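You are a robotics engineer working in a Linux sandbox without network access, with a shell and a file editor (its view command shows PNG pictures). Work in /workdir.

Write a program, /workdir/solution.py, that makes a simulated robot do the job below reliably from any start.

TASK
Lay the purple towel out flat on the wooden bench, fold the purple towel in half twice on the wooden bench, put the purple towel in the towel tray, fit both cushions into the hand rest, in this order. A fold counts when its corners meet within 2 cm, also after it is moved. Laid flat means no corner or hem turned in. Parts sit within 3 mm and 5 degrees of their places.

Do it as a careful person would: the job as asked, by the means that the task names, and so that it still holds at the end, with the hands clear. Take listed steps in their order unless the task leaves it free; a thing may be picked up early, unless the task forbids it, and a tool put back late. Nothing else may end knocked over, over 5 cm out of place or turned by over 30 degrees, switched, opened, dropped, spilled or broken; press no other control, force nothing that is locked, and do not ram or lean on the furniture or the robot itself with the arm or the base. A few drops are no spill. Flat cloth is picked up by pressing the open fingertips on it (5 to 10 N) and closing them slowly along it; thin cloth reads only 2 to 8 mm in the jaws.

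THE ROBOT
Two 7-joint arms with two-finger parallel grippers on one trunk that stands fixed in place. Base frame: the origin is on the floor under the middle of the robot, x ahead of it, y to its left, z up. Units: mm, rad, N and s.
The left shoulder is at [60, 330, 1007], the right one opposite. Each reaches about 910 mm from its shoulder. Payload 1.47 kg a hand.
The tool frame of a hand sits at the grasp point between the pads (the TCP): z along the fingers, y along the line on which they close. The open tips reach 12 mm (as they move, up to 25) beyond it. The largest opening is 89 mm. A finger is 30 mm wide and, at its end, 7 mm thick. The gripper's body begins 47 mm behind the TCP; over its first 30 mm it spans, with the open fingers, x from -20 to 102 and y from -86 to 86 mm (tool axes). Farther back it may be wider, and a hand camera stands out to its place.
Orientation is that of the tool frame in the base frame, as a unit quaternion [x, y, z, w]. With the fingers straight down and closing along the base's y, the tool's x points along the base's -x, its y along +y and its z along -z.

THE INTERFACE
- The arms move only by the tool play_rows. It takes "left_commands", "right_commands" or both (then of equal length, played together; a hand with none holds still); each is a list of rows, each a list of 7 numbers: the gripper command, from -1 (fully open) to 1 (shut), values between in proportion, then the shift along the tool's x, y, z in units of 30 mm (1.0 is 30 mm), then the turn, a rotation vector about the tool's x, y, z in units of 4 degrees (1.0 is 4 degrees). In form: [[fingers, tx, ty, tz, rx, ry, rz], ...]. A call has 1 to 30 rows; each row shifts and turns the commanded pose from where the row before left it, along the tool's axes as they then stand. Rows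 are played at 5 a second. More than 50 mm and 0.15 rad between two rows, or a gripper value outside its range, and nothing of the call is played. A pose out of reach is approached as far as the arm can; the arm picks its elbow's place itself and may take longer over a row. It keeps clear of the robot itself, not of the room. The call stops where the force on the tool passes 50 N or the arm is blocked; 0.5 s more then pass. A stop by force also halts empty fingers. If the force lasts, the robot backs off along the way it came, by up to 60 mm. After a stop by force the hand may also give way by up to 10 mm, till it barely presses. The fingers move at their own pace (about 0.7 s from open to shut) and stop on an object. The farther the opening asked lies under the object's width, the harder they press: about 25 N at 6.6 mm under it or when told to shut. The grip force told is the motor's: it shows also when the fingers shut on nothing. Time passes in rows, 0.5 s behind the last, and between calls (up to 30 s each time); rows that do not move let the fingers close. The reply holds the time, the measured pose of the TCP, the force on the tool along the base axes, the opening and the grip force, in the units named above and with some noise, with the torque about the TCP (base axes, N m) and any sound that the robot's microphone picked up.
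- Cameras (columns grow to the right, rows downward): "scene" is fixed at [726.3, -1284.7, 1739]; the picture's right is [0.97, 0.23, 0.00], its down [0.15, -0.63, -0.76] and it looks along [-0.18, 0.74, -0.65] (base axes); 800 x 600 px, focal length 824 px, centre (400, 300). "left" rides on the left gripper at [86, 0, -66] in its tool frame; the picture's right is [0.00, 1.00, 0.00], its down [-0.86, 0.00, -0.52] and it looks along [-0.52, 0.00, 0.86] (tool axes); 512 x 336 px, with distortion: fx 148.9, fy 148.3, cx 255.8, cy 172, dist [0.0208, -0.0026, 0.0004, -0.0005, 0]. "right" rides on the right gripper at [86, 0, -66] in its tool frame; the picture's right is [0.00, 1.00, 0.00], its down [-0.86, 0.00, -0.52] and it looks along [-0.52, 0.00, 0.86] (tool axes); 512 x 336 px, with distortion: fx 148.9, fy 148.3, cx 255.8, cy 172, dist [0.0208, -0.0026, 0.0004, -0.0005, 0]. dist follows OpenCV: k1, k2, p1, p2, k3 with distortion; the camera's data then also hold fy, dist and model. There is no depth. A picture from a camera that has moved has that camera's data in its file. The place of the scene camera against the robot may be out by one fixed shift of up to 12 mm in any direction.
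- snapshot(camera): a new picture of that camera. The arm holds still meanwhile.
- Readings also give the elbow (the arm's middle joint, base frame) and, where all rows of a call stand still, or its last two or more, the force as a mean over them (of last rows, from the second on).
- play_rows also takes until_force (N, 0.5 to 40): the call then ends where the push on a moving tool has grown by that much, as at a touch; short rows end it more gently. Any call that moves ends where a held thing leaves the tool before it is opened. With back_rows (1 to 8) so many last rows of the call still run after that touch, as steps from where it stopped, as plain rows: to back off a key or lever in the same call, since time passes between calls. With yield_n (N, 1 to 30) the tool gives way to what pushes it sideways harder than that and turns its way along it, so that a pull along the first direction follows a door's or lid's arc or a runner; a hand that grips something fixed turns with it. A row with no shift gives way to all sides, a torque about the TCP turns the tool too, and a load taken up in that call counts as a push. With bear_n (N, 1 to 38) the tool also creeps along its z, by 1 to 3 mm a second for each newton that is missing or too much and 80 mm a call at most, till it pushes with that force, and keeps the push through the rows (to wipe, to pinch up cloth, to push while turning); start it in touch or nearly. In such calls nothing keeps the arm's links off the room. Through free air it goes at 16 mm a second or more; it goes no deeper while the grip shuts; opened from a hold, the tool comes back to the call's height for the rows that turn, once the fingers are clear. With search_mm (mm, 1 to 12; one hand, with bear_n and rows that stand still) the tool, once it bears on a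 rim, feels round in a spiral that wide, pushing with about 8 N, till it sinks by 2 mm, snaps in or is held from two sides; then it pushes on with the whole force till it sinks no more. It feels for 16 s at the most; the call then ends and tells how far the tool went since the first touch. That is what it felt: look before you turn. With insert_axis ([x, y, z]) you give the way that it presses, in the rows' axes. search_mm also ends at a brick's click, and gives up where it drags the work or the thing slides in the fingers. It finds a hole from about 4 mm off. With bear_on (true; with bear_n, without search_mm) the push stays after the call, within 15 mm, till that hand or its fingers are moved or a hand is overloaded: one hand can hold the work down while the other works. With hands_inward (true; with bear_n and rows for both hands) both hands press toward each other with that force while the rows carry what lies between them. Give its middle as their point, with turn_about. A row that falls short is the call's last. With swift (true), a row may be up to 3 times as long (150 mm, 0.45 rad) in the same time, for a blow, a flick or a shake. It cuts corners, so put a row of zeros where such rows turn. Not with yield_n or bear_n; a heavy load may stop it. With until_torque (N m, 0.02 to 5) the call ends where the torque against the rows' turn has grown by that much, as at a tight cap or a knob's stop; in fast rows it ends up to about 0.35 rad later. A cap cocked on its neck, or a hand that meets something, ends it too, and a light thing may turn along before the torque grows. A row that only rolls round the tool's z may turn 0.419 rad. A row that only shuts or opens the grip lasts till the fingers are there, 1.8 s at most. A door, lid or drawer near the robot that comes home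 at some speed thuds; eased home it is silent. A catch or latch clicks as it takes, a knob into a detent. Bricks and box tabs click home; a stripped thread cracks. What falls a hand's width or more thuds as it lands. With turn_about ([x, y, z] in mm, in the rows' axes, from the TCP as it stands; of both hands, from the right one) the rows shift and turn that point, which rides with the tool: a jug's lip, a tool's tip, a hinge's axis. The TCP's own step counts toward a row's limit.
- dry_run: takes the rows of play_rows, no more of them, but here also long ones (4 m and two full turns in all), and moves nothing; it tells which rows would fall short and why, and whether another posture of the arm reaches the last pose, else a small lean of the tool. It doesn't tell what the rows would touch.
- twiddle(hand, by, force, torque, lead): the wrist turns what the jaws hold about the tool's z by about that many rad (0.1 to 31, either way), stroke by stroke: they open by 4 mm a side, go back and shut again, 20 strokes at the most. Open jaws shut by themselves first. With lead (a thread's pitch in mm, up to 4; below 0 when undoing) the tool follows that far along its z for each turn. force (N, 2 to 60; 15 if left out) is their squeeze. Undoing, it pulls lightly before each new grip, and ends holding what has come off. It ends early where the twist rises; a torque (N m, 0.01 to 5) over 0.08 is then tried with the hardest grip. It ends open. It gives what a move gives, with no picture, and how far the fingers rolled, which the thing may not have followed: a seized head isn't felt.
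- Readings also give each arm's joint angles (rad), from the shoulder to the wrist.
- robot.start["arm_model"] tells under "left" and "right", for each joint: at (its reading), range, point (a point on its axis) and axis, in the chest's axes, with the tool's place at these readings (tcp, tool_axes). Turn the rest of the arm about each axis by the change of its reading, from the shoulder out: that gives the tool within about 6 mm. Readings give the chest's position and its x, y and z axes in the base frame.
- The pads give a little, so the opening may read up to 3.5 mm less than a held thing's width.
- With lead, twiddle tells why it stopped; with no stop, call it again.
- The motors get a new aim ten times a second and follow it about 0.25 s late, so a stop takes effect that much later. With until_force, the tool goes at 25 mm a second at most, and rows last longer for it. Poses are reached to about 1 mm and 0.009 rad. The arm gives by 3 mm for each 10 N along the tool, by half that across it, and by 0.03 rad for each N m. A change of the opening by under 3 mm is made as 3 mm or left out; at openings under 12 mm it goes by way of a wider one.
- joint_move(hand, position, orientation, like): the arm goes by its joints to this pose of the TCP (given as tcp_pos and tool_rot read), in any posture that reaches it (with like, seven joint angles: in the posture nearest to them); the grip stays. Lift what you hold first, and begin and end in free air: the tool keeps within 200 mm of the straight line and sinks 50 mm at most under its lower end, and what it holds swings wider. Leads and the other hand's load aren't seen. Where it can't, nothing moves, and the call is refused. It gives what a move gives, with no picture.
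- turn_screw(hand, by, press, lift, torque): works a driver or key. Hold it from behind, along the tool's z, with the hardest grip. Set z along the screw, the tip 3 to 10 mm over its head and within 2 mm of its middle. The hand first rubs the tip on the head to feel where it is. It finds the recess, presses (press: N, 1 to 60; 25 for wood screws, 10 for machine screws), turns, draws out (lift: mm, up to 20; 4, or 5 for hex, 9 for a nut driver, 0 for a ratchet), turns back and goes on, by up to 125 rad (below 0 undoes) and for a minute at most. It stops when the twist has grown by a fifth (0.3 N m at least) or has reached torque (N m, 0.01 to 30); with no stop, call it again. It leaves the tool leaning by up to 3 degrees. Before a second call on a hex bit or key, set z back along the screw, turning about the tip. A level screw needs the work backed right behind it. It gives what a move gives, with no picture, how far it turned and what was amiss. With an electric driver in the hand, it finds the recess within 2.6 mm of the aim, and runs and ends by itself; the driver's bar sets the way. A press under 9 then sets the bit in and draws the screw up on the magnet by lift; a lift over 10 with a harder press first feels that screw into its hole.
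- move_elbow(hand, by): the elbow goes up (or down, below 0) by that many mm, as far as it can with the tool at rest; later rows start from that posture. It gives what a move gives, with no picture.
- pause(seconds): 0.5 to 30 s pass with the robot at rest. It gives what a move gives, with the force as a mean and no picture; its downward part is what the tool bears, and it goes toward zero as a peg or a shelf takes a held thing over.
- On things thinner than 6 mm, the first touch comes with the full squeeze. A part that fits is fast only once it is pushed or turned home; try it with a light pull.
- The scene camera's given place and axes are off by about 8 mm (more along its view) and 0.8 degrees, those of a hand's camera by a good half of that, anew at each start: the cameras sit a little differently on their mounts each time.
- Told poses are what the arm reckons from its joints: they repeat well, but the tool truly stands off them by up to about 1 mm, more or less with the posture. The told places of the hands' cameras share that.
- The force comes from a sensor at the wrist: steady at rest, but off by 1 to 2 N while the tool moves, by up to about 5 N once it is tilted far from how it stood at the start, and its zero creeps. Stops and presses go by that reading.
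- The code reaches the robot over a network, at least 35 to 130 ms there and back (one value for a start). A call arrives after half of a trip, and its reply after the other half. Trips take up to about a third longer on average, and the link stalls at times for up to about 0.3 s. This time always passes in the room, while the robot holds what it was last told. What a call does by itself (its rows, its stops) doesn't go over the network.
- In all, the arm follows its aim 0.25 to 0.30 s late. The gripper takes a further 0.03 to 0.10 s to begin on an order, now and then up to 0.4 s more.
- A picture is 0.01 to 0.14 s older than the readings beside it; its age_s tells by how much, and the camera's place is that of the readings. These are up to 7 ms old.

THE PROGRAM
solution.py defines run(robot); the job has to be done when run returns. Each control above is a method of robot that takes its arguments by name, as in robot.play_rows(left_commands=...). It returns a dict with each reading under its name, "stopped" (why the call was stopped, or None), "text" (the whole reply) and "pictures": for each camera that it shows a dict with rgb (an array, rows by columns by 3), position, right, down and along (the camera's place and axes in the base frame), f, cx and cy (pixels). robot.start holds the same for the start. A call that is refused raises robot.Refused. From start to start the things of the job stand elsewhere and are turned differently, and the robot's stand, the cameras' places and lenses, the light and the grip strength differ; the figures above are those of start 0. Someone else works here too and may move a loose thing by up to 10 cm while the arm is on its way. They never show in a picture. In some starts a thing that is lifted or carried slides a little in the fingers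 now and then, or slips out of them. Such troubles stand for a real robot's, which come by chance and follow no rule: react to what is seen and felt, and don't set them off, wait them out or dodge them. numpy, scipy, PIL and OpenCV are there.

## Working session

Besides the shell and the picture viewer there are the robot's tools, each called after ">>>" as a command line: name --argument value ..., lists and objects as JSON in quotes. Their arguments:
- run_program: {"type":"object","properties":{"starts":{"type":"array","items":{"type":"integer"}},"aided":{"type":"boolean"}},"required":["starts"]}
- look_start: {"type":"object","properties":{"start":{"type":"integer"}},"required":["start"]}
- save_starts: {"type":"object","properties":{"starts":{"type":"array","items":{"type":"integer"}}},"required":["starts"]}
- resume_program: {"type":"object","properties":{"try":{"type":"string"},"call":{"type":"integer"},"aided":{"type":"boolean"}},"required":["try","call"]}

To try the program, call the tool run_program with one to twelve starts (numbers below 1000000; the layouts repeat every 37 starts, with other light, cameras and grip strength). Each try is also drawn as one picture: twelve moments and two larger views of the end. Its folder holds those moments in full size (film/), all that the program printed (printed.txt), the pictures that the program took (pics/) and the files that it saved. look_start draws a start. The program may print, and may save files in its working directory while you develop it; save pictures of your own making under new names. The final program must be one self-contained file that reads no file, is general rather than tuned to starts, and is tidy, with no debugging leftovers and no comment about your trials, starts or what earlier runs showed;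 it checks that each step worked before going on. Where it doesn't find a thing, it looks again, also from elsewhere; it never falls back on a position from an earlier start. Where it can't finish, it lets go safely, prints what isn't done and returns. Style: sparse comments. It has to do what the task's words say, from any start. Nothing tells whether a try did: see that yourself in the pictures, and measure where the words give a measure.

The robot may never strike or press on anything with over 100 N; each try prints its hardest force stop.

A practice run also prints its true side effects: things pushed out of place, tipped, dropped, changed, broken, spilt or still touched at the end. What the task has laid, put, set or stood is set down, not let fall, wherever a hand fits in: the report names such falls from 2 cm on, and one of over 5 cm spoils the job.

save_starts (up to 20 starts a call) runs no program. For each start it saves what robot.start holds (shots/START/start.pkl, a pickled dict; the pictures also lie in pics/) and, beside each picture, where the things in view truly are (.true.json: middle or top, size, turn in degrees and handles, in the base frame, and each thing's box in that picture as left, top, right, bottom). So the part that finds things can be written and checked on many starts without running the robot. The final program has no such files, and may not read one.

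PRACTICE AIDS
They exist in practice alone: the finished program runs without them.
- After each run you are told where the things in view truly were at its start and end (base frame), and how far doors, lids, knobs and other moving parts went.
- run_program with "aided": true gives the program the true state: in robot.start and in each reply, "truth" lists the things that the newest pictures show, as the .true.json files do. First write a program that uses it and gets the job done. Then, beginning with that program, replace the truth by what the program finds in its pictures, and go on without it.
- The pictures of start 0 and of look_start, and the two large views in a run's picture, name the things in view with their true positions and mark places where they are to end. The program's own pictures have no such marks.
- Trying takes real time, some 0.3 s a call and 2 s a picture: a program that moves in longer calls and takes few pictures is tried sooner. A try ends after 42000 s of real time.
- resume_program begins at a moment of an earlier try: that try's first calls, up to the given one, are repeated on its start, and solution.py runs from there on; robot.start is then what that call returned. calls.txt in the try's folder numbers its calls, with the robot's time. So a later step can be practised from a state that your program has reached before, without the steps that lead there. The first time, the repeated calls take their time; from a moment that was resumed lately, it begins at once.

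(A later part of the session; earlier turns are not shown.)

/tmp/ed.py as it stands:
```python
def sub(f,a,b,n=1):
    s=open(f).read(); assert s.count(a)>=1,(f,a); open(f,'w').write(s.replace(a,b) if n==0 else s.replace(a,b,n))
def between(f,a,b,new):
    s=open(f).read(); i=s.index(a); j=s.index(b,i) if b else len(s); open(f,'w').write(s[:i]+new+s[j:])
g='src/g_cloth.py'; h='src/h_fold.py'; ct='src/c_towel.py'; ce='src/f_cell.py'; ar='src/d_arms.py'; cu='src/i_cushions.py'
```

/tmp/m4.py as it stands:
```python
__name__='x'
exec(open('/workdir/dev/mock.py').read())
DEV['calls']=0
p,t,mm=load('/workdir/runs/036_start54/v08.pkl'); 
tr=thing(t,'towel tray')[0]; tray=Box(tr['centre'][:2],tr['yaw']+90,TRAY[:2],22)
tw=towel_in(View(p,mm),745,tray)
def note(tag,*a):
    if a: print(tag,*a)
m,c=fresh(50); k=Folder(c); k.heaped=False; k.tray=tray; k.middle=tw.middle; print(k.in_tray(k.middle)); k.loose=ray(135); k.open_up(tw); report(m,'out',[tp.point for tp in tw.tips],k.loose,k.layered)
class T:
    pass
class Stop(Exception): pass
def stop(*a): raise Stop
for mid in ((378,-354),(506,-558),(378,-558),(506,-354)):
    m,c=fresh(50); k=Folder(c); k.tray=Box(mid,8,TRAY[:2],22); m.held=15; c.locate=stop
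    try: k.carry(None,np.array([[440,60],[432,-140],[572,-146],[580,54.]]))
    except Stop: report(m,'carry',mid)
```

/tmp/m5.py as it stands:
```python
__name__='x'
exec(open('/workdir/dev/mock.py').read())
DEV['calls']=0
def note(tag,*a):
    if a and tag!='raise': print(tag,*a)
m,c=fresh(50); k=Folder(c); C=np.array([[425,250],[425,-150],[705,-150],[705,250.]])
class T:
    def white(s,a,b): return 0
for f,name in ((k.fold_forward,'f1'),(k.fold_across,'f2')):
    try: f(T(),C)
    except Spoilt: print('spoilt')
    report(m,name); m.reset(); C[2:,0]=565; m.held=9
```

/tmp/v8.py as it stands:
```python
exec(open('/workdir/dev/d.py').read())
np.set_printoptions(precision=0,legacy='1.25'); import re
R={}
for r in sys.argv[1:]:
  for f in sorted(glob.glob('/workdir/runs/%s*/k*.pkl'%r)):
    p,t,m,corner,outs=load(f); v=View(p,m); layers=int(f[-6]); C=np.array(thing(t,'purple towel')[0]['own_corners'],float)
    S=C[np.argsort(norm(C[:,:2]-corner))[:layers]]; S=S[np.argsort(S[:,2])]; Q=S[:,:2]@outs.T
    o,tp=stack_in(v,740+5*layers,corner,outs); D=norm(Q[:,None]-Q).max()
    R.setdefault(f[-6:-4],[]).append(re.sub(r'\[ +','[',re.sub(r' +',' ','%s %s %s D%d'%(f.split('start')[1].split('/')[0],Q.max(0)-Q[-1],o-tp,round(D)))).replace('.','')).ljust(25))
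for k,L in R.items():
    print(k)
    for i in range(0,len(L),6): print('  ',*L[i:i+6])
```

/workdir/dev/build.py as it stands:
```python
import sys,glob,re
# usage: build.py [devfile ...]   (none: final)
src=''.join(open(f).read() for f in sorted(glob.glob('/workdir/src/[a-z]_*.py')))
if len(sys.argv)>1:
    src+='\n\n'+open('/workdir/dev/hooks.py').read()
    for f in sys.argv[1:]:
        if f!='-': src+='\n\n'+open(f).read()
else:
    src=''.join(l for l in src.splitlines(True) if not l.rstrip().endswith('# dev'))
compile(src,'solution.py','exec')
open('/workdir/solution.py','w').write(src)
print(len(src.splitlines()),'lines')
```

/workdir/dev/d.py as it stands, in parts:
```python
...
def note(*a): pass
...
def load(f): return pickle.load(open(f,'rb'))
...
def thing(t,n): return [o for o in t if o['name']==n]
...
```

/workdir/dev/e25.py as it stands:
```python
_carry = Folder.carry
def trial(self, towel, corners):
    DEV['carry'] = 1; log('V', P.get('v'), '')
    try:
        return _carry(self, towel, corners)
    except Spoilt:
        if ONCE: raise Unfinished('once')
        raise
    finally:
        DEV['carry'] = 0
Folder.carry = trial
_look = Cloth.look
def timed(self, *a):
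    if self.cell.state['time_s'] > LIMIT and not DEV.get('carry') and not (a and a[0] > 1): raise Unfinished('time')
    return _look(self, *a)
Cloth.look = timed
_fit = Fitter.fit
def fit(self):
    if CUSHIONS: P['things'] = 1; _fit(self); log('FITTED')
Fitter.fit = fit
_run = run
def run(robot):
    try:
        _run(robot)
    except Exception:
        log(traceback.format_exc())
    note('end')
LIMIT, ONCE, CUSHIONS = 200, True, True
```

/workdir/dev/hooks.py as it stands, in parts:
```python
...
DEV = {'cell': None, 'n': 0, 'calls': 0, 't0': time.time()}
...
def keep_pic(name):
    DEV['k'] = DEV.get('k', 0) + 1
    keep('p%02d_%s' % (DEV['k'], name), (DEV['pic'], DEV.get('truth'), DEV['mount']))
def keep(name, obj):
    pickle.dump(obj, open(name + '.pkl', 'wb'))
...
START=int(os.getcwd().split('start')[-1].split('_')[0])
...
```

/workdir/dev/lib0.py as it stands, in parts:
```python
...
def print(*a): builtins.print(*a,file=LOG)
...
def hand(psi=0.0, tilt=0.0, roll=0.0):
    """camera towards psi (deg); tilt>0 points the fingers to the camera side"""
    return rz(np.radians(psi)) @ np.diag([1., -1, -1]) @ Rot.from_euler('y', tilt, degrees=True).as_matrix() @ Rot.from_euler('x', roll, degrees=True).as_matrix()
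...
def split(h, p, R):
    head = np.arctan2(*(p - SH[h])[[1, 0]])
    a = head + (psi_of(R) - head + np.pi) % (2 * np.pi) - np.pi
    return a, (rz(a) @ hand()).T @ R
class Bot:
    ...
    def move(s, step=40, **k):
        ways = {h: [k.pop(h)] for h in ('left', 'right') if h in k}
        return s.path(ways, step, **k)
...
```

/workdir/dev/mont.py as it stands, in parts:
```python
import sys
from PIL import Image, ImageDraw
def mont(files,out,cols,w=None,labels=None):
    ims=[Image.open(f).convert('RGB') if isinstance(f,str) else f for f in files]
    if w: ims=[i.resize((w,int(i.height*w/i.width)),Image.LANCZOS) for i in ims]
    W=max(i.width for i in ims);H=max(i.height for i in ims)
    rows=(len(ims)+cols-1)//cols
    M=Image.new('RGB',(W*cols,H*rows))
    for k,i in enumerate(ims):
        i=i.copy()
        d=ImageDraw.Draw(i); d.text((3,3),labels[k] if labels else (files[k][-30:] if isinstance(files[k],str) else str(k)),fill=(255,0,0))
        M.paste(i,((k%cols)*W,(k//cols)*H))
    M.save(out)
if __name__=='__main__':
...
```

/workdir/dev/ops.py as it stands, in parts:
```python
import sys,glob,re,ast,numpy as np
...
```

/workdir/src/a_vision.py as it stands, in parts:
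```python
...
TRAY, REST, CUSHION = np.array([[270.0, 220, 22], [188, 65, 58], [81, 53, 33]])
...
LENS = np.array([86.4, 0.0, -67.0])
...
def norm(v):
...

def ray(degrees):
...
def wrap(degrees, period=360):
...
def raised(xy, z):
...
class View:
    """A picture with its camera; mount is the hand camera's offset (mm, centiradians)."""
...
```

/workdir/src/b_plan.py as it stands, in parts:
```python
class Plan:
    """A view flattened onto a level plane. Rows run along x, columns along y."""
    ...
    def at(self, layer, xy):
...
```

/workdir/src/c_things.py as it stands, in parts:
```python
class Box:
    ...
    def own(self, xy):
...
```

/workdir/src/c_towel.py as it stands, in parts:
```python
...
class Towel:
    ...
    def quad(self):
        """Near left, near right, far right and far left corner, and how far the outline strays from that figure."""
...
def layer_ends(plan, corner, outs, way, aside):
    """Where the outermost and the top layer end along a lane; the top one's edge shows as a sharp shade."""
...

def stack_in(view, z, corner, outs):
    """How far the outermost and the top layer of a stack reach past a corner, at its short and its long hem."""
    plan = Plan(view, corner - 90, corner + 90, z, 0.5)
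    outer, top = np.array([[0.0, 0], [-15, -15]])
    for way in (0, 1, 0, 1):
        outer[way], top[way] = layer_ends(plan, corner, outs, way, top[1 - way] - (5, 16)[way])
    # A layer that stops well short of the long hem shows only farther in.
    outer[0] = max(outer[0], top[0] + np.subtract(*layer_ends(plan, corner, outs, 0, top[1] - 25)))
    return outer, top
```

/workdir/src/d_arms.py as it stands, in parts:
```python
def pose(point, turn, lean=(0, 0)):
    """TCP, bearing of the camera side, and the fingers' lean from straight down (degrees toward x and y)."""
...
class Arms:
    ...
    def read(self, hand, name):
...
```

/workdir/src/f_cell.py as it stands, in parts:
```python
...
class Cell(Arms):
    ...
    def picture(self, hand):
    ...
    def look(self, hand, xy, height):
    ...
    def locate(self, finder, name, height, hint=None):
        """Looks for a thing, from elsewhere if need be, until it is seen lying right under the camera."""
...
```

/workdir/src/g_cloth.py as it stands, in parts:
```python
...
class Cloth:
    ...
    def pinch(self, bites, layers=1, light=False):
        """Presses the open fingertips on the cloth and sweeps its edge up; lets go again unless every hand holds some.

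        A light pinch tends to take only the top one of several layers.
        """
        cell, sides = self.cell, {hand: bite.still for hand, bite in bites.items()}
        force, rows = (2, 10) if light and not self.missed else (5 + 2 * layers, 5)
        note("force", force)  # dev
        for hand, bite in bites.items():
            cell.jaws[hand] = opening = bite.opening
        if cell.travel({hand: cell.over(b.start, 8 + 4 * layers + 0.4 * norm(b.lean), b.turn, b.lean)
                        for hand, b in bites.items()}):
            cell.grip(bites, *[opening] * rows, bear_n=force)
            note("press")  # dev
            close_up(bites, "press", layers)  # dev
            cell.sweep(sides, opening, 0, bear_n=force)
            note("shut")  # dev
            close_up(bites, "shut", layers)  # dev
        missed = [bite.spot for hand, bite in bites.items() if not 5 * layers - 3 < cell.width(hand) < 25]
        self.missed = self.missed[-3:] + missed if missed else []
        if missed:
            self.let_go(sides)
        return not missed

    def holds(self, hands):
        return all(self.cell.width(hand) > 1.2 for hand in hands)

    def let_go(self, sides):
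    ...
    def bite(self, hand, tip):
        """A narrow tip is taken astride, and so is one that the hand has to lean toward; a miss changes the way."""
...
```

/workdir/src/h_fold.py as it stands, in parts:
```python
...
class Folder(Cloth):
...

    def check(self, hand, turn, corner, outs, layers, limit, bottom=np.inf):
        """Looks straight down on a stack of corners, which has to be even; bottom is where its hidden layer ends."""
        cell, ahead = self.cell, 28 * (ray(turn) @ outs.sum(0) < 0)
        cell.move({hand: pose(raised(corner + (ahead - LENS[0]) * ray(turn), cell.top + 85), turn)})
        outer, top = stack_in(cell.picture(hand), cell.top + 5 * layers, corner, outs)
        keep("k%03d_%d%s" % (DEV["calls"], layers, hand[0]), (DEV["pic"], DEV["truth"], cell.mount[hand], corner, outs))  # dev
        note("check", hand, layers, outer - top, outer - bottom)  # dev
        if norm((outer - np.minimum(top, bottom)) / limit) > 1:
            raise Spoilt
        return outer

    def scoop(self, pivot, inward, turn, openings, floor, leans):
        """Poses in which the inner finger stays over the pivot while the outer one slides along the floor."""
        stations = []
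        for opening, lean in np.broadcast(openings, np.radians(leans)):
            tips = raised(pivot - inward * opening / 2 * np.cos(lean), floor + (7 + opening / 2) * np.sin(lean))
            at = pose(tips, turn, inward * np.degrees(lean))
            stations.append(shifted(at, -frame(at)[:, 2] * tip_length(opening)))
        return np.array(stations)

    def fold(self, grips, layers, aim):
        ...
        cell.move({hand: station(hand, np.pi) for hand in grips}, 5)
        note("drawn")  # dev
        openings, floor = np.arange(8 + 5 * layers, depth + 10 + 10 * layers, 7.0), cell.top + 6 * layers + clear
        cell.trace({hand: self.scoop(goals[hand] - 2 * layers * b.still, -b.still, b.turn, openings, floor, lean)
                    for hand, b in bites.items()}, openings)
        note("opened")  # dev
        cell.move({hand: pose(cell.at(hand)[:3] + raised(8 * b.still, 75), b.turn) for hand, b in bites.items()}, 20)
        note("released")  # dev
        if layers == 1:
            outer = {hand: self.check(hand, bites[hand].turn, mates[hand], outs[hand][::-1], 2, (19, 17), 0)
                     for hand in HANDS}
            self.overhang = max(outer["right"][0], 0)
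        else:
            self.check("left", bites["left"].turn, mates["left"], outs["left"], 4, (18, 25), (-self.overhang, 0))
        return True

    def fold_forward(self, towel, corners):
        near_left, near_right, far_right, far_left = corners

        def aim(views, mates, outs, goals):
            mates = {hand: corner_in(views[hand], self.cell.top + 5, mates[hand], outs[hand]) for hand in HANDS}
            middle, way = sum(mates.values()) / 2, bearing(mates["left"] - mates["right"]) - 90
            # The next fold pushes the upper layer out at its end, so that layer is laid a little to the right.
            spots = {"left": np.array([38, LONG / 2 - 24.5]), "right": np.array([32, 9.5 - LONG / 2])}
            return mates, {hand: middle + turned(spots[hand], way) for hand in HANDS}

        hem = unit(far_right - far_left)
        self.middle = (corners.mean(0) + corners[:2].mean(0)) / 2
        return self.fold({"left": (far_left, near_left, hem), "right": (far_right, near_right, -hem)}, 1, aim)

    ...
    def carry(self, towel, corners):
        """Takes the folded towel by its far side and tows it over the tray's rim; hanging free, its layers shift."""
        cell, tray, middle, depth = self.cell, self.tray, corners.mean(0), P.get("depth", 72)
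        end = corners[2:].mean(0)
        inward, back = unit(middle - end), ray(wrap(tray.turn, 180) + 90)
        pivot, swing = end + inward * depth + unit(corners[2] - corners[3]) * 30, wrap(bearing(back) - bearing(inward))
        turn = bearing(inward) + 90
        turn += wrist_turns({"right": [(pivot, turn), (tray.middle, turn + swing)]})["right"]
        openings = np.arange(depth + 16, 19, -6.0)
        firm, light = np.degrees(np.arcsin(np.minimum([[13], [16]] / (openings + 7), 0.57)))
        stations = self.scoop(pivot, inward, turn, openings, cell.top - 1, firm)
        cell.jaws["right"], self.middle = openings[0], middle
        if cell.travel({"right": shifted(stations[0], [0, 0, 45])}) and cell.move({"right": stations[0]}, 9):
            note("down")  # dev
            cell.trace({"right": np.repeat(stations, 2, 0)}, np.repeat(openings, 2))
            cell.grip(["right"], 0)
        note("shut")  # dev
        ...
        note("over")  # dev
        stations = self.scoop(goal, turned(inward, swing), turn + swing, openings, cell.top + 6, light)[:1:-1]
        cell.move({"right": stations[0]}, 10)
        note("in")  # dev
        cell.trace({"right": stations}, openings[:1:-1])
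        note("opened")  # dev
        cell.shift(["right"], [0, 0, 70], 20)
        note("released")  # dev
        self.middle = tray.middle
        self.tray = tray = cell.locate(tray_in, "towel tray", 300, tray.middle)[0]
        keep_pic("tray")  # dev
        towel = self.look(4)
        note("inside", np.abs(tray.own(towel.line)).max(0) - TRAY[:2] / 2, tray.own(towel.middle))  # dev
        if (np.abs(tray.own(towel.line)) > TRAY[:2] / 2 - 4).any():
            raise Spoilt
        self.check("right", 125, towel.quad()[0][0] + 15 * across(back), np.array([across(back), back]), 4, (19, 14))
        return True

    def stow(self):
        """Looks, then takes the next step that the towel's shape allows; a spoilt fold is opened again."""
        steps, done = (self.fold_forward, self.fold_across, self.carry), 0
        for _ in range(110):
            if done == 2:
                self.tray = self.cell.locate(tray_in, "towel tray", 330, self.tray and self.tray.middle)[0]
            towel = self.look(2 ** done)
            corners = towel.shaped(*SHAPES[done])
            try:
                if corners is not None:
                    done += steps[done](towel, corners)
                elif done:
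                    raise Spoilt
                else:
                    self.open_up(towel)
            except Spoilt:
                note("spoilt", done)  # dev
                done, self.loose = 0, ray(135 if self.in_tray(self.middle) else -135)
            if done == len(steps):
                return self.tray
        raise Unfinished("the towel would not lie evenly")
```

```bash
cd /workdir && python3 - <<'EOF'
s=open('/tmp/v8.py').read()
i=s.index("    R.setdefault"); j=s.index("for k,L")
s=s[:i]+"    R.setdefault(f[-6:-4],[]).append(('%s %d,%d>%d,%d D%d'%(f.split('start')[1].split('/')[0],*np.round(Q.max(0)-Q[-1]),*np.round(o-tp),round(D))).ljust(20))\n"+s[j:].replace('6)','7)').replace('i+6','i+7')
open('/tmp/v8.py','w').write(s)
EOF
python3 /tmp/v8.py 041 042
```

```text
2l
   0 7,0>0,0 D9         0 9,0>6,0 D11        10 8,0>0,0 D12       10 12,0>10,0 D16     15 5,0>2,0 D7        17 10,0>0,0 D11      17 7,0>4,0 D7       
   26 12,0>12,0 D14     26 9,1>6,2 D9        28 6,0>0,0 D7        28 4,0>3,0 D5        3 5,0>6,0 D5         3 4,0>6,1 D4         33 7,0>0,0 D10      
   33 11,0>11,0 D14     54 9,0>0,0 D9        6 0,7>0,0 D11        6 6,0>6,0 D7         63 12,0>12,5 D12     63 8,0>10,0 D9       71 7,0>0,0 D7       
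   71 8,0>4,1 D8        1 12,0>12,0 D16      11 10,0>14,0 D16     12 5,0>0,0 D9        13 9,0>12,0 D10      14 12,1>12,6 D12     16 0,9>0,0 D13      
   2 11,0>12,0 D19      4 21,1>20,4 D21      5 13,0>14,2 D13      7 11,5>0,8 D12       8 11,0>12,0 D15      9 9,0>0,0 D11       
2r
   0 0,1>0,0 D6         0 0,0>0,0 D5         10 0,2>0,1 D5        10 0,2>0,2 D10       15 1,0>0,0 D6        17 0,0>0,0 D8        17 0,1>0,2 D5       
   26 0,2>0,0 D7        26 0,0>0,0 D3        28 2,0>0,0 D4        28 0,1>0,0 D1        3 0,0>0,1 D3         3 0,1>0,1 D4         33 0,2>0,1 D7       
   33 0,0>0,0 D4        54 0,1>0,2 D6        6 0,4>0,2 D5         6 1,0>0,0 D5         63 0,0>0,0 D2        63 0,0>0,0 D5        71 0,0>0,0 D5       
   71 0,1>0,0 D2        1 0,3>0,4 D9         11 0,3>0,2 D11       12 0,3>0,6 D8        13 0,0>0,0 D7        14 0,6>0,5 D7        16 0,3>0,2 D11      
   2 0,2>0,2 D13        5 0,0>0,0 D8         7 0,5>0,0 D6         8 0,2>0,1 D10        9 0,5>0,6 D9        
4l
   0 10,1>18,0 D11      0 12,4>12,0 D13      10 11,7>15,4 D13     10 15,8>16,2 D16     15 14,6>14,4 D15     17 10,5>11,9 D13     17 19,8>22,6 D20    
   26 22,6>22,2 D23     26 13,0>14,0 D13     28 12,0>13,0 D12     28 16,4>18,2 D22     3 13,10>14,0 D13     3 10,2>12,0 D10      33 15,7>21,0 D16    
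   33 13,6>16,4 D16     54 9,4>13,1 D16      6 10,7>18,0 D12      6 17,8>18,4 D20      63 8,0>12,0 D10      63 16,4>13,1 D16     71 12,4>12,0 D12    
   71 0,0>18,2 D14      1 0,1>17,0 D20       11 1,11>9,6 D15      12 10,6>18,0 D15     13 19,5>18,4 D25     14 3,1>12,0 D8       16 9,2>14,0 D16     
   2 9,12>18,8 D16      5 14,5>198,0 D26     7 5,1>15,0 D14       8 9,6>14,0 D15       9 7,7>14,1 D12      
4r
   0 19,5>22,2 D19      0 10,6>13,6 D12      10 17,0>16,0 D17     10 31,29>30,30 D33   15 14,7>17,6 D16     17 11,6>0,8 D12      28 21,0>20,0 D21    
   28 23,9>24,8 D23     3 21,1>23,0 D21      3 6,47>0,32 D48      33 13,4>14,2 D14     54 21,3>23,4 D21     6 23,0>24,0 D23      6 27,0>28,0 D27     
   63 19,1>18,0 D19     63 13,5>14,4 D13     71 15,0>14,4 D15     71 15,2>17,2 D15     1 19,16>20,16 D19    11 10,8>12,7 D11     12 16,11>18,8 D16   
   13 17,0>16,0 D21     14 25,8>25,10 D30    16 19,0>20,0 D20     2 14,3>14,3 D15      7 17,34>18,37 D41    8 18,2>18,0 D18      9 10,34>20,37 D35   
```

```bash
cd /workdir && cat > /tmp/e5.py <<'EOF'
exec(open('/tmp/ed.py').read())
between(ct,'def stack_in(',None,'''def stack_in(plan, corner, outs):
    """How far the outermost and the top layer of a stack reach past a corner, at its short and its long hem."""
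    outer, top = np.array([[0.0, 0], [-15, -15]])
    for way in (0, 1, 0, 1):
        outer[way], top[way] = layer_ends(plan, corner, outs, way, top[1 - way] - (5, 16)[way])
    return outer, top
''')
between(h,'    def check(','    def scoop(','''    def peer(self, hand, turn, corner, layers, ahead=0):
        """Looks straight down on a stack of corners from close by."""
        cell = self.cell
        cell.move({hand: pose(raised(corner + (ahead - LENS[0]) * ray(turn), cell.top + 85), turn)})
        return Plan(cell.picture(hand), corner - 90, corner + 90, cell.top + 5 * layers, 0.5)

''')
between(h,'''        if layers == 1:
            outer =''','    def fold_forward(','''        for hand, bite in bites.items():
            self.check_fold(hand, bite.turn, mates[hand], outs[hand], layers)
        return True

    def check_fold(self, hand, turn, mate, outs, layers):
        """The corners have to meet; the lowest is hidden by now, but it was seen before it was covered."""
        if layers == 1:
            outs, bottom, limit, ahead = outs[::-1], (0, 0), (19, 17), 0
        else:
            bottom, limit, ahead = (-self.overhang, 0), (18, 25), 28
        outer, top = stack_in(self.peer(hand, turn, mate, 2 * layers, ahead), mate, outs)
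        keep("k%03d_%d%s" % (DEV["calls"], 2 * layers, hand[0]), (DEV["pic"], DEV["truth"], self.cell.mount[hand], mate, outs))  # dev
        note("check", hand, 2 * layers, outer - top, outer - bottom)  # dev
        if norm((outer - np.minimum(top, bottom)) / limit) > 1:
            raise Spoilt
        if hand == "right":
            self.overhang = max(outer[0], 0)

''')
between(h,'''        self.middle = tray.middle
        self.tray = tray =''','    def stow(','''        self.middle = tray.middle
        self.check_tray()
        return True

    def check_tray(self):
        """The towel has to lie inside the tray, with its corners still together."""
        self.tray = tray = self.cell.locate(tray_in, "towel tray", 300, self.tray.middle)[0]
        keep_pic("tray")  # dev
        towel, outs = self.look(4), ray(wrap(tray.turn, 180) + np.array([180, 90]))
        note("inside", np.abs(tray.own(towel.line)).max(0) - TRAY[:2] / 2, tray.own(towel.middle))  # dev
        if (np.abs(tray.own(towel.line)) > TRAY[:2] / 2 - 4).any():
            raise Spoilt
        corner = towel.quad()[0][0] + 15 * outs[0]
        plan = self.peer("right", 125, corner, 4)
        outer, top = stack_in(plan, corner, outs)
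        # A layer that stops well short of the long hem shows only farther in.
        farther = np.subtract(*layer_ends(plan, corner, outs, 0, top[1] - 25))
        keep("k%03d_4r" % DEV["calls"], (DEV["pic"], DEV["truth"], self.cell.mount["right"], corner, outs))  # dev
        note("check", "right", 4, outer - top, farther)  # dev
        if norm((outer - top) / (19, 14)) > 1 or farther > 19:
            raise Spoilt

''')
s=open('/tmp/v8.py').read().replace('stack_in(v,740+5*layers,corner,outs)','stack_in(Plan(v,corner-90,corner+90,740+5*layers,.5),corner,outs)'); open('/tmp/v8.py','w').write(s)
EOF
python3 /tmp/e5.py; cat > /tmp/v22.py <<'EOF'
exec(open('/workdir/dev/d.py').read())
out={}
for r in sys.argv[1:]:
  for f in sorted(glob.glob('/workdir/runs/%s*/k*_4?.pkl'%r)):
    p,t,m,corner,outs=load(f); v=View(p,m); C=np.array(thing(t,'purple towel')[0]['own_corners'],float)
    if norm(C[:,:2]-corner).max()>60: continue
    Q=(C[np.argsort(C[:,2]),:2]-corner)@outs.T; st=Q[:,0].max()-Q[-1,0]
    if st<11: continue
    plan=Plan(v,corner-90,corner+90,760,.5); steps=np.arange(-60,40,.5)
    lane=corner+steps[:,None,None]*outs[0]+(Q[-1,1]-5-np.arange(10))[:,None]*outs[1]
    light,purple=(plan.at(l,lane).mean(1) for l in (plan.light,plan.purple)); drop=light[:-8]-light[8:]
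    near=np.abs(steps[4:-4]-Q[-1,0])<5; band=purple[np.abs(steps-Q[-1,0]+6)<2].mean()<.5
    out.setdefault((f[-5],'band' if band else 'plain'),[]).append((round(float(drop[near].max()),2),int(st)))
for k,v in out.items(): print(k,sorted(v))
EOF
python3 /tmp/v22.py 036 037 041 042
```

```text
('l', 'band') [(0.26, 11), (0.28, 11), (0.31, 11), (0.35, 19), (0.37, 21), (0.38, 11), (0.38, 13), (0.39, 11), (0.41, 16), (0.42, 14), (0.46, 11), (0.48, 15), (0.5, 12), (0.56, 21), (0.59, 12), (0.61, 11)]
('r', 'band') [(0.48, 11), (0.52, 18), (0.56, 15), (0.57, 18), (0.61, 12), (0.61, 15), (0.63, 16), (0.63, 17), (0.63, 19), (0.63, 20), (0.64, 17), (0.64, 18), (0.64, 18), (0.64, 19), (0.64, 21), (0.65, 22), (0.67, 15), (0.68, 13), (0.71, 17), (0.77, 24), (0.82, 14), (0.83, 15), (0.87, 14)]
('l', 'plain') [(0.17, 14), (0.31, 20), (0.34, 13), (0.34, 15), (0.35, 16), (0.37, 15), (0.39, 12), (0.41, 13), (0.41, 14), (0.42, 14), (0.43, 19), (0.45, 17), (0.46, 12), (0.46, 19), (0.47, 15), (0.48, 12)]
('r', 'plain') [(0.25, 23), (0.26, 30), (0.28, 13), (0.28, 16), (0.29, 22), (0.29, 26), (0.31, 13), (0.36, 14), (0.36, 16), (0.37, 20)]
```

```bash
cd /workdir && python3 - <<'EOF'
exec(open('/tmp/ed.py').read())
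sub(h,'np.arange(depth + 16, 19, -6.0)','np.arange(88, 19, -6.0)')
s=open('dev/e25.py').read().replace("P.get('v'), ''","P.get('depth'), ''").replace('LIMIT, ONCE, CUSHIONS = 200, True, True','LIMIT, ONCE, CUSHIONS = 170, True, False\nP["depth"] = (72, 78)[START % 2]')
open('dev/e26.py','w').write(s)
EOF
python3 /tmp/m5.py; sed -i 's/^def note(tag,\*a):$/def note(tag,*a):\n    if tag=="raise": return/' /tmp/m4.py; python3 /tmp/m4.py; python3 dev/build.py dev/e26.py
```

```text
force 7
lean 22
mate {'left': array([445., 256.]), 'right': array([ 425., -150.])} [array([13., -6.]), array([-11.,  -7.])]
mate {'left': array([446., 256.]), 'right': array([ 425., -150.])} [array([1., 0.]), array([0., 0.])]
check left 2 [38. 19.] [-6. 28.]
spoilt
f1 slack [55, 33] near 312 rows 59 roll 118 ymax 231 low 751
force 9
lean 20
stripe 90 None nan
mate {'left': array([ 425., -137.])} [array([0., 4.])]
check left 4 [198. 198.] [99. 99.]
spoilt
f2 slack [22, 128] near 295 rows 61 roll 118 ymax 241 low 754
True
drag right [ 347. -452.] [480.  70.] 58 -63 True False
force 2
out [array([ 298., -572.]), array([ 479., -575.]), array([ 505., -434.]), array([ 309., -428.])] None True slack [117, 90] near 209 rows 73 roll 81 ymax 205 low 749
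carry (378, -354) slack [117, 72] near 362 rows 108 roll 59 ymax 205 low 738
carry (506, -558) slack [117, 72] near 362 rows 110 roll 59 ymax 205 low 738
carry (378, -558) slack [117, 72] near 362 rows 113 roll 59 ymax 205 low 738
carry (506, -354) slack [117, 72] near 362 rows 102 roll 59 ymax 205 low 738
1630 lines
```

>>> run_program --starts '[1,7,9,14,12,18,19,20,21,22,23,24]' --aided true

```text
start 1: the program ran to its end; ended at 243 s after 126 calls; force stops 0; side effects: none; picture: runs/043_start1/film.png
truly, at the start (base frame, mm): purple towel middle [413.0, 267.0, 762.0], its own corners [[329.0, 320.0, 743.0], [416.0, 212.0, 743.0], [530.0, 240.0, 745.0], [360.0, 344.0, 752.0]], 25% lying open; wooden bench top [680.0, -95.0, 740.0], turned 90.0 degrees; mani tray top [450.0, -440.0, 744.0], turned -90.0 degrees; hand rest middle [736.0, -410.0, 769.0], turned -88.0 degrees; cushion middle [633.0, -411.0, 756.0], turned -85.0 degrees; cushion middle [645.0, -542.0, 756.0], turned 93.0 degrees; towel tray middle [450.0, -440.0, 751.0], turned -90.0 degrees
truly, at the end (base frame, mm): purple towel middle [444.0, -439.0, 759.0], its own corners [[346.0, -375.0, 759.0], [343.0, -388.0, 754.0], [352.0, -387.0, 747.0], [359.0, -375.0, 767.0]], 25% lying open; wooden bench top [680.0, -95.0, 740.0], turned 90.0 degrees; mani tray top [450.0, -440.0, 744.0], turned -90.0 degrees; hand rest middle [736.0, -410.0, 769.0], turned -88.0 degrees; cushion middle [633.0, -411.0, 756.0], turned -85.0 degrees; cushion middle [645.0, -542.0, 756.0], turned 93.0 degrees; towel tray middle [450.0, -440.0, 751.0], turned -90.0 degrees

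start 7: the program ran to its end; ended at 194 s after 90 calls; force stops 0; side effects: none; picture: runs/043_start7/film.png
truly, at the start (base frame, mm): purple towel middle [423.0, 315.0, 762.0], its own corners [[350.0, 386.0, 743.0], [408.0, 260.0, 743.0], [524.0, 248.0, 743.0], [435.0, 466.0, 744.0]], 29% lying open; wooden bench top [680.0, -45.0, 740.0], turned 90.0 degrees; mani tray top [450.0, -390.0, 744.0], turned -90.0 degrees; hand rest middle [794.0, -465.0, 769.0], turned -100.0 degrees; cushion middle [648.0, -340.0, 756.0], turned -101.0 degrees; cushion middle [658.0, -460.0, 756.0], turned -90.0 degrees; towel tray middle [450.0, -390.0, 751.0], turned -90.0 degrees
truly, at the end (base frame, mm): purple towel middle [437.0, 31.0, 751.0], its own corners [[462.0, 30.0, 743.0], [465.0, -188.0, 751.0], [512.0, -105.0, 743.0], [445.0, 266.0, 743.0]], 45% lying open; wooden bench top [680.0, -45.0, 740.0], turned 90.0 degrees; mani tray top [450.0, -390.0, 744.0], turned -90.0 degrees; hand rest middle [794.0, -465.0, 769.0], turned -100.0 degrees; cushion middle [648.0, -340.0, 756.0], turned -101.0 degrees; cushion middle [658.0, -460.0, 756.0], turned -90.0 degrees; towel tray middle [450.0, -390.0, 751.0], turned -90.0 degrees
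Stopped (time): the towel is not folded twice and in its tray, and the cushions are not both in the hand rest.

start 9: the program ran to its end; ended at 239 s after 127 calls; force stops 0; side effects: none; picture: runs/043_start9/film.png
truly, at the start (base frame, mm): purple towel middle [481.0, 165.0, 761.0], its own corners [[418.0, 242.0, 743.0], [457.0, 109.0, 743.0], [576.0, 89.0, 743.0], [512.0, 314.0, 744.0]], 29% lying open; wooden bench top [730.0, -145.0, 740.0], turned 90.0 degrees; mani tray top [487.0, -515.0, 744.0], turned -93.0 degrees; hand rest middle [835.0, -424.0, 769.0], turned -178.0 degrees; cushion middle [689.0, -468.0, 756.0], turned -87.0 degrees; cushion middle [698.0, -580.0, 756.0], turned 22.0 degrees; towel tray middle [487.0, -515.0, 751.0], turned -93.0 degrees
truly, at the end (base frame, mm): purple towel middle [482.0, -504.0, 759.0], its own corners [[393.0, -453.0, 768.0], [394.0, -439.0, 750.0], [387.0, -445.0, 754.0], [386.0, -440.0, 758.0]], 24% lying open; wooden bench top [730.0, -145.0, 740.0], turned 90.0 degrees; mani tray top [487.0, -515.0, 744.0], turned -93.0 degrees; hand rest middle [835.0, -424.0, 769.0], turned -178.0 degrees; cushion middle [689.0, -468.0, 756.0], turned -87.0 degrees; cushion middle [698.0, -580.0, 756.0], turned 22.0 degrees; towel tray middle [487.0, -515.0, 751.0], turned -93.0 degrees
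Stopped (once): the towel is not folded twice and in its tray, and the cushions are not both in the hand rest.

start 14: the program ran to its end; ended at 279 s after 133 calls; force stops 0; side effects: none; picture: runs/043_start14/film.png
truly, at the start (base frame, mm): purple towel middle [378.0, 256.0, 762.0], its own corners [[298.0, 318.0, 743.0], [369.0, 201.0, 743.0], [487.0, 198.0, 743.0], [379.0, 408.0, 743.0]], 28% lying open; wooden bench top [630.0, -45.0, 740.0], turned 90.0 degrees; mani tray top [405.0, -377.0, 744.0], turned -85.0 degrees; hand rest middle [704.0, -359.0, 769.0], turned 92.0 degrees; cushion middle [597.0, -290.0, 756.0], turned -93.0 degrees; cushion middle [600.0, -450.0, 756.0], turned -86.0 degrees; towel tray middle [405.0, -377.0, 751.0], turned -85.0 degrees
truly, at the end (base frame, mm): purple towel middle [402.0, -373.0, 760.0], its own corners [[297.0, -322.0, 760.0], [307.0, -325.0, 754.0], [306.0, -322.0, 748.0], [314.0, -323.0, 768.0]], 25% lying open; wooden bench top [630.0, -45.0, 740.0], turned 90.0 degrees; mani tray top [405.0, -377.0, 744.0], turned -85.0 degrees; hand rest middle [704.0, -359.0, 769.0], turned 92.0 degrees; cushion middle [597.0, -290.0, 756.0], turned -93.0 degrees; cushion middle [600.0, -450.0, 756.0], turned -86.0 degrees; towel tray middle [405.0, -377.0, 751.0], turned -85.0 degrees

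start 12: the program ran to its end; ended at 183 s after 89 calls; force stops 0; side effects: none; picture: runs/043_start12/film.png
truly, at the start (base frame, mm): purple towel middle [409.0, 280.0, 763.0], its own corners [[319.0, 326.0, 743.0], [415.0, 227.0, 743.0], [528.0, 258.0, 743.0], [356.0, 355.0, 748.0]], 25% lying open; wooden bench top [630.0, -45.0, 740.0], turned 90.0 degrees; mani tray top [398.0, -410.0, 744.0], turned -96.0 degrees; hand rest middle [728.0, -335.0, 769.0], turned -54.0 degrees; cushion middle [595.0, -330.0, 756.0], turned -90.0 degrees; cushion middle [603.0, -497.0, 756.0], turned -94.0 degrees; towel tray middle [398.0, -410.0, 751.0], turned -96.0 degrees
truly, at the end (base frame, mm): purple towel middle [439.0, 43.0, 752.0], its own corners [[486.0, 77.0, 746.0], [466.0, -187.0, 751.0], [575.0, 23.0, 743.0], [421.0, 269.0, 743.0]], 52% lying open; wooden bench top [630.0, -45.0, 740.0], turned 90.0 degrees; mani tray top [398.0, -410.0, 744.0], turned -96.0 degrees; hand rest middle [728.0, -335.0, 769.0], turned -54.0 degrees; cushion middle [595.0, -330.0, 756.0], turned -90.0 degrees; cushion middle [603.0, -497.0, 756.0], turned -94.0 degrees; towel tray middle [398.0, -410.0, 751.0], turned -96.0 degrees
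Stopped (time): the towel is not folded twice and in its tray, and the cushions are not both in the hand rest.

start 18: the program ran to its end; ended at 290 s after 154 calls; force stops 0; side effects: none; picture: runs/043_start18/film.png
truly, at the start (base frame, mm): purple towel middle [543.0, 135.0, 762.0], its own corners [[498.0, 225.0, 743.0], [513.0, 85.0, 743.0], [622.0, 41.0, 743.0], [543.0, 226.0, 753.0]], 26% lying open; wooden bench top [730.0, -145.0, 740.0], turned 90.0 degrees; mani tray top [489.0, -534.0, 744.0], turned -94.0 degrees; hand rest middle [847.0, -435.0, 769.0], turned 49.0 degrees; cushion middle [678.0, -428.0, 756.0], turned -90.0 degrees; cushion middle [683.0, -534.0, 756.0], turned -89.0 degrees
truly, at the end (base frame, mm): purple towel middle [491.0, -532.0, 758.0], its own corners [[405.0, -466.0, 747.0], [412.0, -463.0, 771.0], [395.0, -461.0, 757.0], [402.0, -469.0, 751.0]], 25% lying open; wooden bench top [730.0, -145.0, 740.0], turned 90.0 degrees; mani tray top [489.0, -534.0, 744.0], turned -94.0 degrees; hand rest middle [847.0, -435.0, 769.0], turned 49.0 degrees; cushion middle [678.0, -428.0, 756.0], turned -90.0 degrees; cushion middle [683.0, -534.0, 756.0], turned -89.0 degrees; towel tray middle [489.0, -534.0, 751.0], turned -94.0 degrees

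start 19: the program ran to its end; ended at 181 s after 99 calls; force stops 0; side effects: none; picture: runs/043_start19/film.png
truly, at the start (base frame, mm): purple towel middle [443.0, 365.0, 762.0], its own corners [[382.0, 447.0, 743.0], [418.0, 313.0, 743.0], [536.0, 290.0, 745.0], [481.0, 513.0, 743.0]], 28% lying open; wooden bench top [680.0, 5.0, 740.0], turned 90.0 degrees; mani tray top [444.0, -371.0, 744.0], turned -90.0 degrees; hand rest middle [785.0, -274.0, 769.0], turned 102.0 degrees; cushion middle [678.0, -299.0, 756.0], turned -84.0 degrees; cushion middle [681.0, -445.0, 756.0], turned 63.0 degrees; towel tray middle [444.0, -371.0, 751.0], turned -90.0 degrees
truly, at the end (base frame, mm): purple towel middle [491.0, -46.0, 753.0], its own corners [[412.0, -136.0, 752.0], [417.0, -127.0, 747.0], [415.0, -117.0, 743.0], [411.0, -118.0, 773.0]], 28% lying open; wooden bench top [680.0, 5.0, 740.0], turned 90.0 degrees; mani tray top [444.0, -371.0, 744.0], turned -90.0 degrees; hand rest middle [785.0, -274.0, 769.0], turned 102.0 degrees; cushion middle [678.0, -299.0, 756.0], turned -84.0 degrees; cushion middle [681.0, -445.0, 756.0], turned 63.0 degrees; towel tray middle [444.0, -371.0, 751.0], turned -90.0 degrees
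Stopped (time): the towel is not folded twice and in its tray, and the cushions are not both in the hand rest.

start 20: the program ran to its end; ended at 191 s after 108 calls; force stops 0; side effects: none; picture: runs/043_start20/film.png
truly, at the start (base frame, mm): purple towel middle [448.0, 138.0, 762.0], its own corners [[400.0, 226.0, 743.0], [420.0, 87.0, 743.0], [536.0, 58.0, 748.0], [446.0, 228.0, 752.0]], 25% lying open; wooden bench top [680.0, -195.0, 740.0], turned 90.0 degrees; mani tray top [449.0, -532.0, 744.0], turned -94.0 degrees; hand rest middle [791.0, -572.0, 769.0], turned -56.0 degrees; cushion middle [638.0, -462.0, 756.0], turned -91.0 degrees; cushion middle [649.0, -565.0, 756.0], turned -100.0 degrees; towel tray middle [449.0, -532.0, 751.0], turned -94.0 degrees
truly, at the end (base frame, mm): purple towel middle [446.0, 3.0, 750.0], its own corners [[466.0, -194.0, 750.0], [483.0, 54.0, 743.0], [428.0, 58.0, 743.0], [458.0, -179.0, 761.0]], 44% lying open; wooden bench top [680.0, -195.0, 740.0], turned 90.0 degrees; mani tray top [449.0, -532.0, 744.0], turned -94.0 degrees; hand rest middle [791.0, -572.0, 769.0], turned -56.0 degrees; cushion middle [638.0, -462.0, 756.0], turned -91.0 degrees; cushion middle [649.0, -565.0, 756.0], turned -100.0 degrees; towel tray middle [449.0, -532.0, 751.0], turned -94.0 degrees
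Stopped (time): the towel is not folded twice and in its tray, and the cushions are not both in the hand rest.

start 21: the program ran to its end; ended at 253 s after 124 calls; force stops 0; side effects: none; picture: runs/043_start21/film.png
truly, at the start (base frame, mm): purple towel middle [428.0, 245.0, 762.0], its own corners [[357.0, 315.0, 743.0], [416.0, 191.0, 743.0], [533.0, 181.0, 743.0], [395.0, 330.0, 748.0]], 25% lying open; wooden bench top [630.0, -95.0, 740.0], turned 90.0 degrees; mani tray top [399.0, -468.0, 744.0], turned -81.0 degrees; hand rest middle [743.0, -492.0, 769.0], turned -164.0 degrees; cushion middle [622.0, -345.0, 756.0], turned -54.0 degrees; cushion middle [597.0, -520.0, 756.0], turned -86.0 degrees; towel tray middle [399.0, -468.0, 751.0], turned -81.0 degrees
truly, at the end (base frame, mm): purple towel middle [395.0, -462.0, 759.0], its own corners [[298.0, -404.0, 762.0], [301.0, -414.0, 754.0], [299.0, -399.0, 749.0], [308.0, -408.0, 768.0]], 25% lying open; wooden bench top [630.0, -95.0, 740.0], turned 90.0 degrees; mani tray top [399.0, -468.0, 744.0], turned -81.0 degrees; hand rest middle [743.0, -492.0, 769.0], turned -164.0 degrees; cushion middle [622.0, -345.0, 756.0], turned -54.0 degrees; cushion middle [597.0, -520.0, 756.0], turned -86.0 degrees; towel tray middle [399.0, -468.0, 751.0], turned -81.0 degrees

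start 22: the program ran to its end; ended at 190 s after 81 calls; force stops 0; side effects: none; picture: runs/043_start22/film.png
truly, at the start (base frame, mm): purple towel middle [434.0, 335.0, 762.0], its own corners [[378.0, 419.0, 743.0], [409.0, 282.0, 743.0], [523.0, 251.0, 743.0], [425.0, 423.0, 752.0]], 26% lying open; wooden bench top [630.0, 5.0, 740.0], turned 90.0 degrees; mani tray top [400.0, -340.0, 744.0], turned -90.0 degrees; hand rest middle [695.0, -340.0, 769.0], turned -90.0 degrees; cushion middle [586.0, -256.0, 756.0], turned 76.0 degrees; cushion middle [592.0, -364.0, 756.0], turned 72.0 degrees
truly, at the end (base frame, mm): purple towel middle [485.0, 12.0, 756.0], its own corners [[466.0, 154.0, 743.0], [465.0, -156.0, 743.0], [396.0, -98.0, 743.0], [460.0, 148.0, 750.0]], 34% lying open; wooden bench top [630.0, 5.0, 740.0], turned 90.0 degrees; mani tray top [400.0, -340.0, 744.0], turned -90.0 degrees; hand rest middle [695.0, -340.0, 769.0], turned -90.0 degrees; cushion middle [586.0, -256.0, 756.0], turned 76.0 degrees; cushion middle [592.0, -364.0, 756.0], turned 72.0 degrees; towel tray middle [400.0, -340.0, 751.0], turned -90.0 degrees
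Stopped (time): the towel is not folded twice and in its tray, and the cushions are not both in the hand rest.

start 23: the program ran to its end; ended at 233 s after 122 calls; force stops 0; side effects: none; picture: runs/043_start23/film.png
truly, at the start (base frame, mm): purple towel middle [426.0, 240.0, 763.0], its own corners [[365.0, 317.0, 743.0], [407.0, 186.0, 742.0], [525.0, 183.0, 743.0], [408.0, 331.0, 753.0]], 25% lying open; wooden bench top [630.0, -95.0, 740.0], turned 90.0 degrees; mani tray top [398.0, -441.0, 744.0], turned -94.0 degrees; hand rest middle [721.0, -521.0, 769.0], turned -95.0 degrees; cushion middle [590.0, -345.0, 756.0], turned -93.0 degrees; cushion middle [621.0, -476.0, 756.0], turned -95.0 degrees; towel tray middle [398.0, -441.0, 751.0], turned -94.0 degrees
truly, at the end (base frame, mm): purple towel middle [388.0, -432.0, 759.0], its own corners [[301.0, -361.0, 760.0], [298.0, -367.0, 755.0], [303.0, -351.0, 747.0], [317.0, -364.0, 768.0]], 25% lying open; wooden bench top [630.0, -95.0, 740.0], turned 90.0 degrees; mani tray top [398.0, -441.0, 744.0], turned -94.0 degrees; hand rest middle [721.0, -521.0, 769.0], turned -95.0 degrees; cushion middle [590.0, -345.0, 756.0], turned -93.0 degrees; cushion middle [621.0, -476.0, 756.0], turned -95.0 degrees; towel tray middle [398.0, -441.0, 751.0], turned -94.0 degrees
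Stopped (once): the towel is not folded twice and in its tray, and the cushions are not both in the hand rest.

start 24: the program ran to its end; ended at 234 s after 129 calls; force stops 0; side effects: none; picture: runs/043_start24/film.png
truly, at the start (base frame, mm): purple towel middle [452.0, 279.0, 763.0], its own corners [[380.0, 347.0, 743.0], [443.0, 226.0, 743.0], [558.0, 220.0, 743.0], [422.0, 364.0, 752.0]], 25% lying open; wooden bench top [680.0, -95.0, 740.0], turned 90.0 degrees; mani tray top [455.0, -467.0, 744.0], turned -93.0 degrees; hand rest middle [794.0, -458.0, 769.0], turned -71.0 degrees; cushion middle [650.0, -378.0, 756.0], turned -108.0 degrees; cushion middle [671.0, -515.0, 756.0], turned -108.0 degrees; towel tray middle [455.0, -467.0, 751.0], turned -93.0 degrees
truly, at the end (base frame, mm): purple towel middle [452.0, -469.0, 759.0], its own corners [[351.0, -404.0, 759.0], [359.0, -416.0, 754.0], [361.0, -418.0, 748.0], [372.0, -401.0, 766.0]], 26% lying open; wooden bench top [680.0, -95.0, 740.0], turned 90.0 degrees; mani tray top [455.0, -467.0, 744.0], turned -93.0 degrees; hand rest middle [794.0, -458.0, 769.0], turned -71.0 degrees; cushion middle [650.0, -378.0, 756.0], turned -108.0 degrees; cushion middle [671.0, -515.0, 756.0], turned -108.0 degrees; towel tray middle [455.0, -467.0, 751.0], turned -93.0 degrees
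Stopped (once): the towel is not folded twice and in its tray, and the cushions are not both in the hand rest.
```

```bash
cd /workdir; python3 dev/ca.py 043; python3 dev/ops.py 043; python3 dev/f1.py 043; python3 dev/cd.py 043; grep -H '^\* check' runs/043*/log.txt | sed 's/runs.043_start//; s/.log.txt:. check//' | tr -s ' ' | paste - - - -
```

```text
 1 78             | 12   9, -1  10,  6   4, -3 | 13   9, -2  10,  6  -1, -0 | 21   9, -2   7, 11  -6, 13 |  [13. 0.5] 0.0 16.7 15.2 15.2
 9 78             | 13   5,  3  11,  7  -0,  1 | 16   6,  3  11,  7   1, -5 | 15   5, -8   8, -3  -2,-14 |  [ 0. 17.5] 0.0 15.5 14.4 14.4
14 72             | 14   2, -2  10, -1  -3, -5 | 14   2, -2  10, -1  -4, -2 | 17  -1, -3   9, -1  -8, -0 |  [18. 2.5] 16.5 14.8 13.7 13.7
18 72             | 15   5, -3  10,  5  -4, -1 | 15   6, -3  11,  7  -3,  1 | 17   3, -3  10,  4  -7,  4 |  [17. 0.5] 14.0 17.2 14.4 13.9
21 78             | 13   8, -4  12,  6   4,  0 | 14   8, -4  12,  7   3, -0 | 15  -2,-15   1, -5  -9, -9 |  [12.5 7. ] 0.0 16.3 15.1 14.8
23 78             | 11  10, -2   9,  3   5, -7 | 12   9, -3   9,  4  -0, -4 | 19   2,-17   0,-10 -16,-11 |  [18. 10.] 13.5 15.1 14.0 13.3
24 72             | 17   4,  2  15,  7   4,  2 | 16   4,  1  15,  6   4,  3 | 21   2,  2  12, 12  -8, 18 |  [21. 0.] 20.5 15.3 14.4 14.4
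1 v01:27 dl v02:58 S v03:93 Lf v04:100 F v05:51 F v06:25 C v07:22
7 v01:29 dl v02:58 S v03:96 Lf v04:100 F SPOILT0
      v05:53 dl~
9 v01:29 dl v02:47 Lh v03:76 L v04:100 F v05:50 F v06:25 C v07:21
12 v01:27 dl v02:57 S v03:95 Lf v04:99 F SPOILT0
      v05:53 dl~
14 v01:29 dl v02:57 S v03:96 Lf v04:94 L v05:100 F v06:50 F v07:25 C v08:22
18 v01:27 dl v02:45 Lh! v03:46 dl v04:63 Lh v05:77 Lfh v06:100 F v07:51 F v08:26 C v09:24
19 v01:29 dl v02:58 S v03:95 Lf v04:99 F v05:51 F SPOILT1
     
20 v01:26 dl v02:46 Lh v03:83 Lf v04:100 F v05:51 F SPOILT1
      v06:28 dl~
21 v01:27 dl v02:58 S v03:95 Lf v04:100 F v05:51 F v06:26 C v07:22
22 v01:27 dl v02:57 S v03:97 Lf v04:99 Lf v05:43 dl
23 v01:26 dl v02:58 S v03:96 Lf v04:99 F v05:50 F v06:25 C v07:22
24 v01:26 dl v02:48 Lh v03:80 Lf v04:100 F v05:51 F v06:26 C v07:24
043  1 L  10 -13  R  -3  -8  lower 398 upper 393 held: lower 398 upper 382 [-0.1, 0.4]
043  7 L -28   7  R   3   0  lower 388 upper 395 held: lower 384 upper 398 [-2.3, 2.8]
043  9 L   1 -18  R   1  -5  lower 397 upper 384 held: lower 391 upper 385 [-1.1, 0.7]
043 12 L -17  10  R  -2  -8  lower 381 upper 399 held: lower 380 upper 402 [-1.6, 2.5]
043 14 L   4  -7  R  -5  -1  lower 397 upper 391 held: lower 397 upper 390 [-2.3, 2.2]
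043 18 L   5  -6  R  -2  -3  lower 395 upper 392 held: lower 396 upper 388 [-0.6, 0.9]
043 19 L   5 -10  R  -4  -7  lower 397 upper 394 held: lower 397 upper 392 [-0.8, 1.0]
043 20 L   8  -6  R  -2  -3  lower 395 upper 393 held: lower 395 upper 390 [-3.0, 2.7]
043 21 L  11 -10  R  -6  -4  lower 396 upper 390 held: lower 395 upper 376 [-2.0, 2.6]
043 23 L  12 -13  R  -6  -7  lower 395 upper 389 held: lower 394 upper 391 [-2.8, 4.1]
043 24 L   6  -5  R  -0  -3  lower 394 upper 391 held: lower 392 upper 382 [-1.4, 1.9]
[  1.5  -6.5  -2.5  -4.4 393.9 391.8] [11.9  7.9  2.8  2.7  4.8  3.6]
 1 u43  -6  -7 -11 -15 -12 -15 -17 -13 | u32   1   1   2   3  -4 | v21  -1  -2  -1   2   2  -0 | w  17  15 fromstack  59 105 F3.5 z [ 3  9 15 31]
 9 u43 -11 -11 -10 -11  -8 -12 -10  -8 | u32   6   5   4   4   1 | v21   3   3   3   2  -3  -6 | w  16  14 fromstack  65 102 F2.3 z [ 4 10 15 29]
14 u43 -13 -13 -14 -14 -14 -18 -17 -17 | u32   8   8   8  14  10 | v21  -2  -2   1   1   0  -3 | w  15  14 fromstack  61 105 F3.6 z [ 3 10 17 29]
18 u43 -14 -14 -14 -13 -11 -17 -17 -17 | u32   5   5   6  11   6 | v21  -3  -3  -2  -2  -1  -3 | w  17  14 fromstack  42 116 F3.5 z [ 3  7 11 34]
21 u43  -8  -8  -9  -5  -4  -7  -9  -9 | u32   4   4   4   6   1 | v21  -4  -4  -2  -5 -12 -15 | w  16  15 fromstack  59 100 F2.6 z [ 3 11 19 32]
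23 u43  -4  -5  -9 -12 -12 -16 -18 -16 | u32  -1   0  -0   2  -3 | v21  -2  -3  -4  -7 -13 -16 | w  15  14 fromstack  55 106 F3.3 z [ 3  9 15 31]
24 u43 -11 -11 -11 -12 -15 -21 -22 -21 | u32  11  11  12   9   8 | v21   2   1   1   3   6   2 | w  15  14 fromstack  50 109 F2.4 z [ 3  9 14 29]
1 left 2 [12.5 0. ] [0. 2.5]	1 right 2 [0.5 0. ] [9.5 5.5]	1 left 4 [10.5 0. ] [10.5 -4. ]	1 right 4 [13. 0.5] 0.0
12 left 2 [0. 0.] [-10.5 17.5]	14 left 2 [0. 0.] [-7. 4.5]	14 right 2 [0. 2.] [6. 1.]	14 left 4 [14.5 1. ] [11.5 -0.5]
14 right 4 [18. 2.5] 16.5	18 left 2 [6. 0.] [-1.5 5. ]	18 right 2 [0. 2.5] [7.5 3. ]	18 left 4 [14. 1.] [13.5 -2. ]
18 right 4 [17. 0.5] 14.0	19 left 2 [0. 0.] [-9.5 1. ]	19 right 2 [0.5 2. ] [6. 4.5]	19 left 4 [21.5 0. ] [17. 8.5]
20 left 2 [0. 0.] [-2.5 -1. ]	20 right 2 [0. 0.5] [2.5 3. ]	20 left 4 [26.5 2. ] [12. 7.]	21 left 2 [0. 0.] [-10. 1.]
21 right 2 [0. 3.] [6.5 1. ]	21 left 4 [17. 2.] [12. 0.]	21 right 4 [12.5 7. ] 0.0	23 left 2 [0. 0.] [-11.5 6. ]
23 right 2 [0. 3.5] [12.5 3.5]	23 left 4 [12. 0.5] [13. -5.]	23 right 4 [18. 10.] 13.5	24 left 2 [0. 0.] [-2.5 3. ]
24 right 2 [0. 0.] [5. 2.5]	24 left 4 [13.5 1.5] [13.5 1. ]	24 right 4 [21. 0.] 20.5	7 left 2 [0. 0.] [-6.5 25.5]
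9 left 2 [13.5 0. ] [4. 2.5]	9 right 2 [0. 0.] [5. 3.]	9 left 4 [11.5 4. ] [12.5 -1. ]	9 right 4 [ 0. 17.5] 0.0
```

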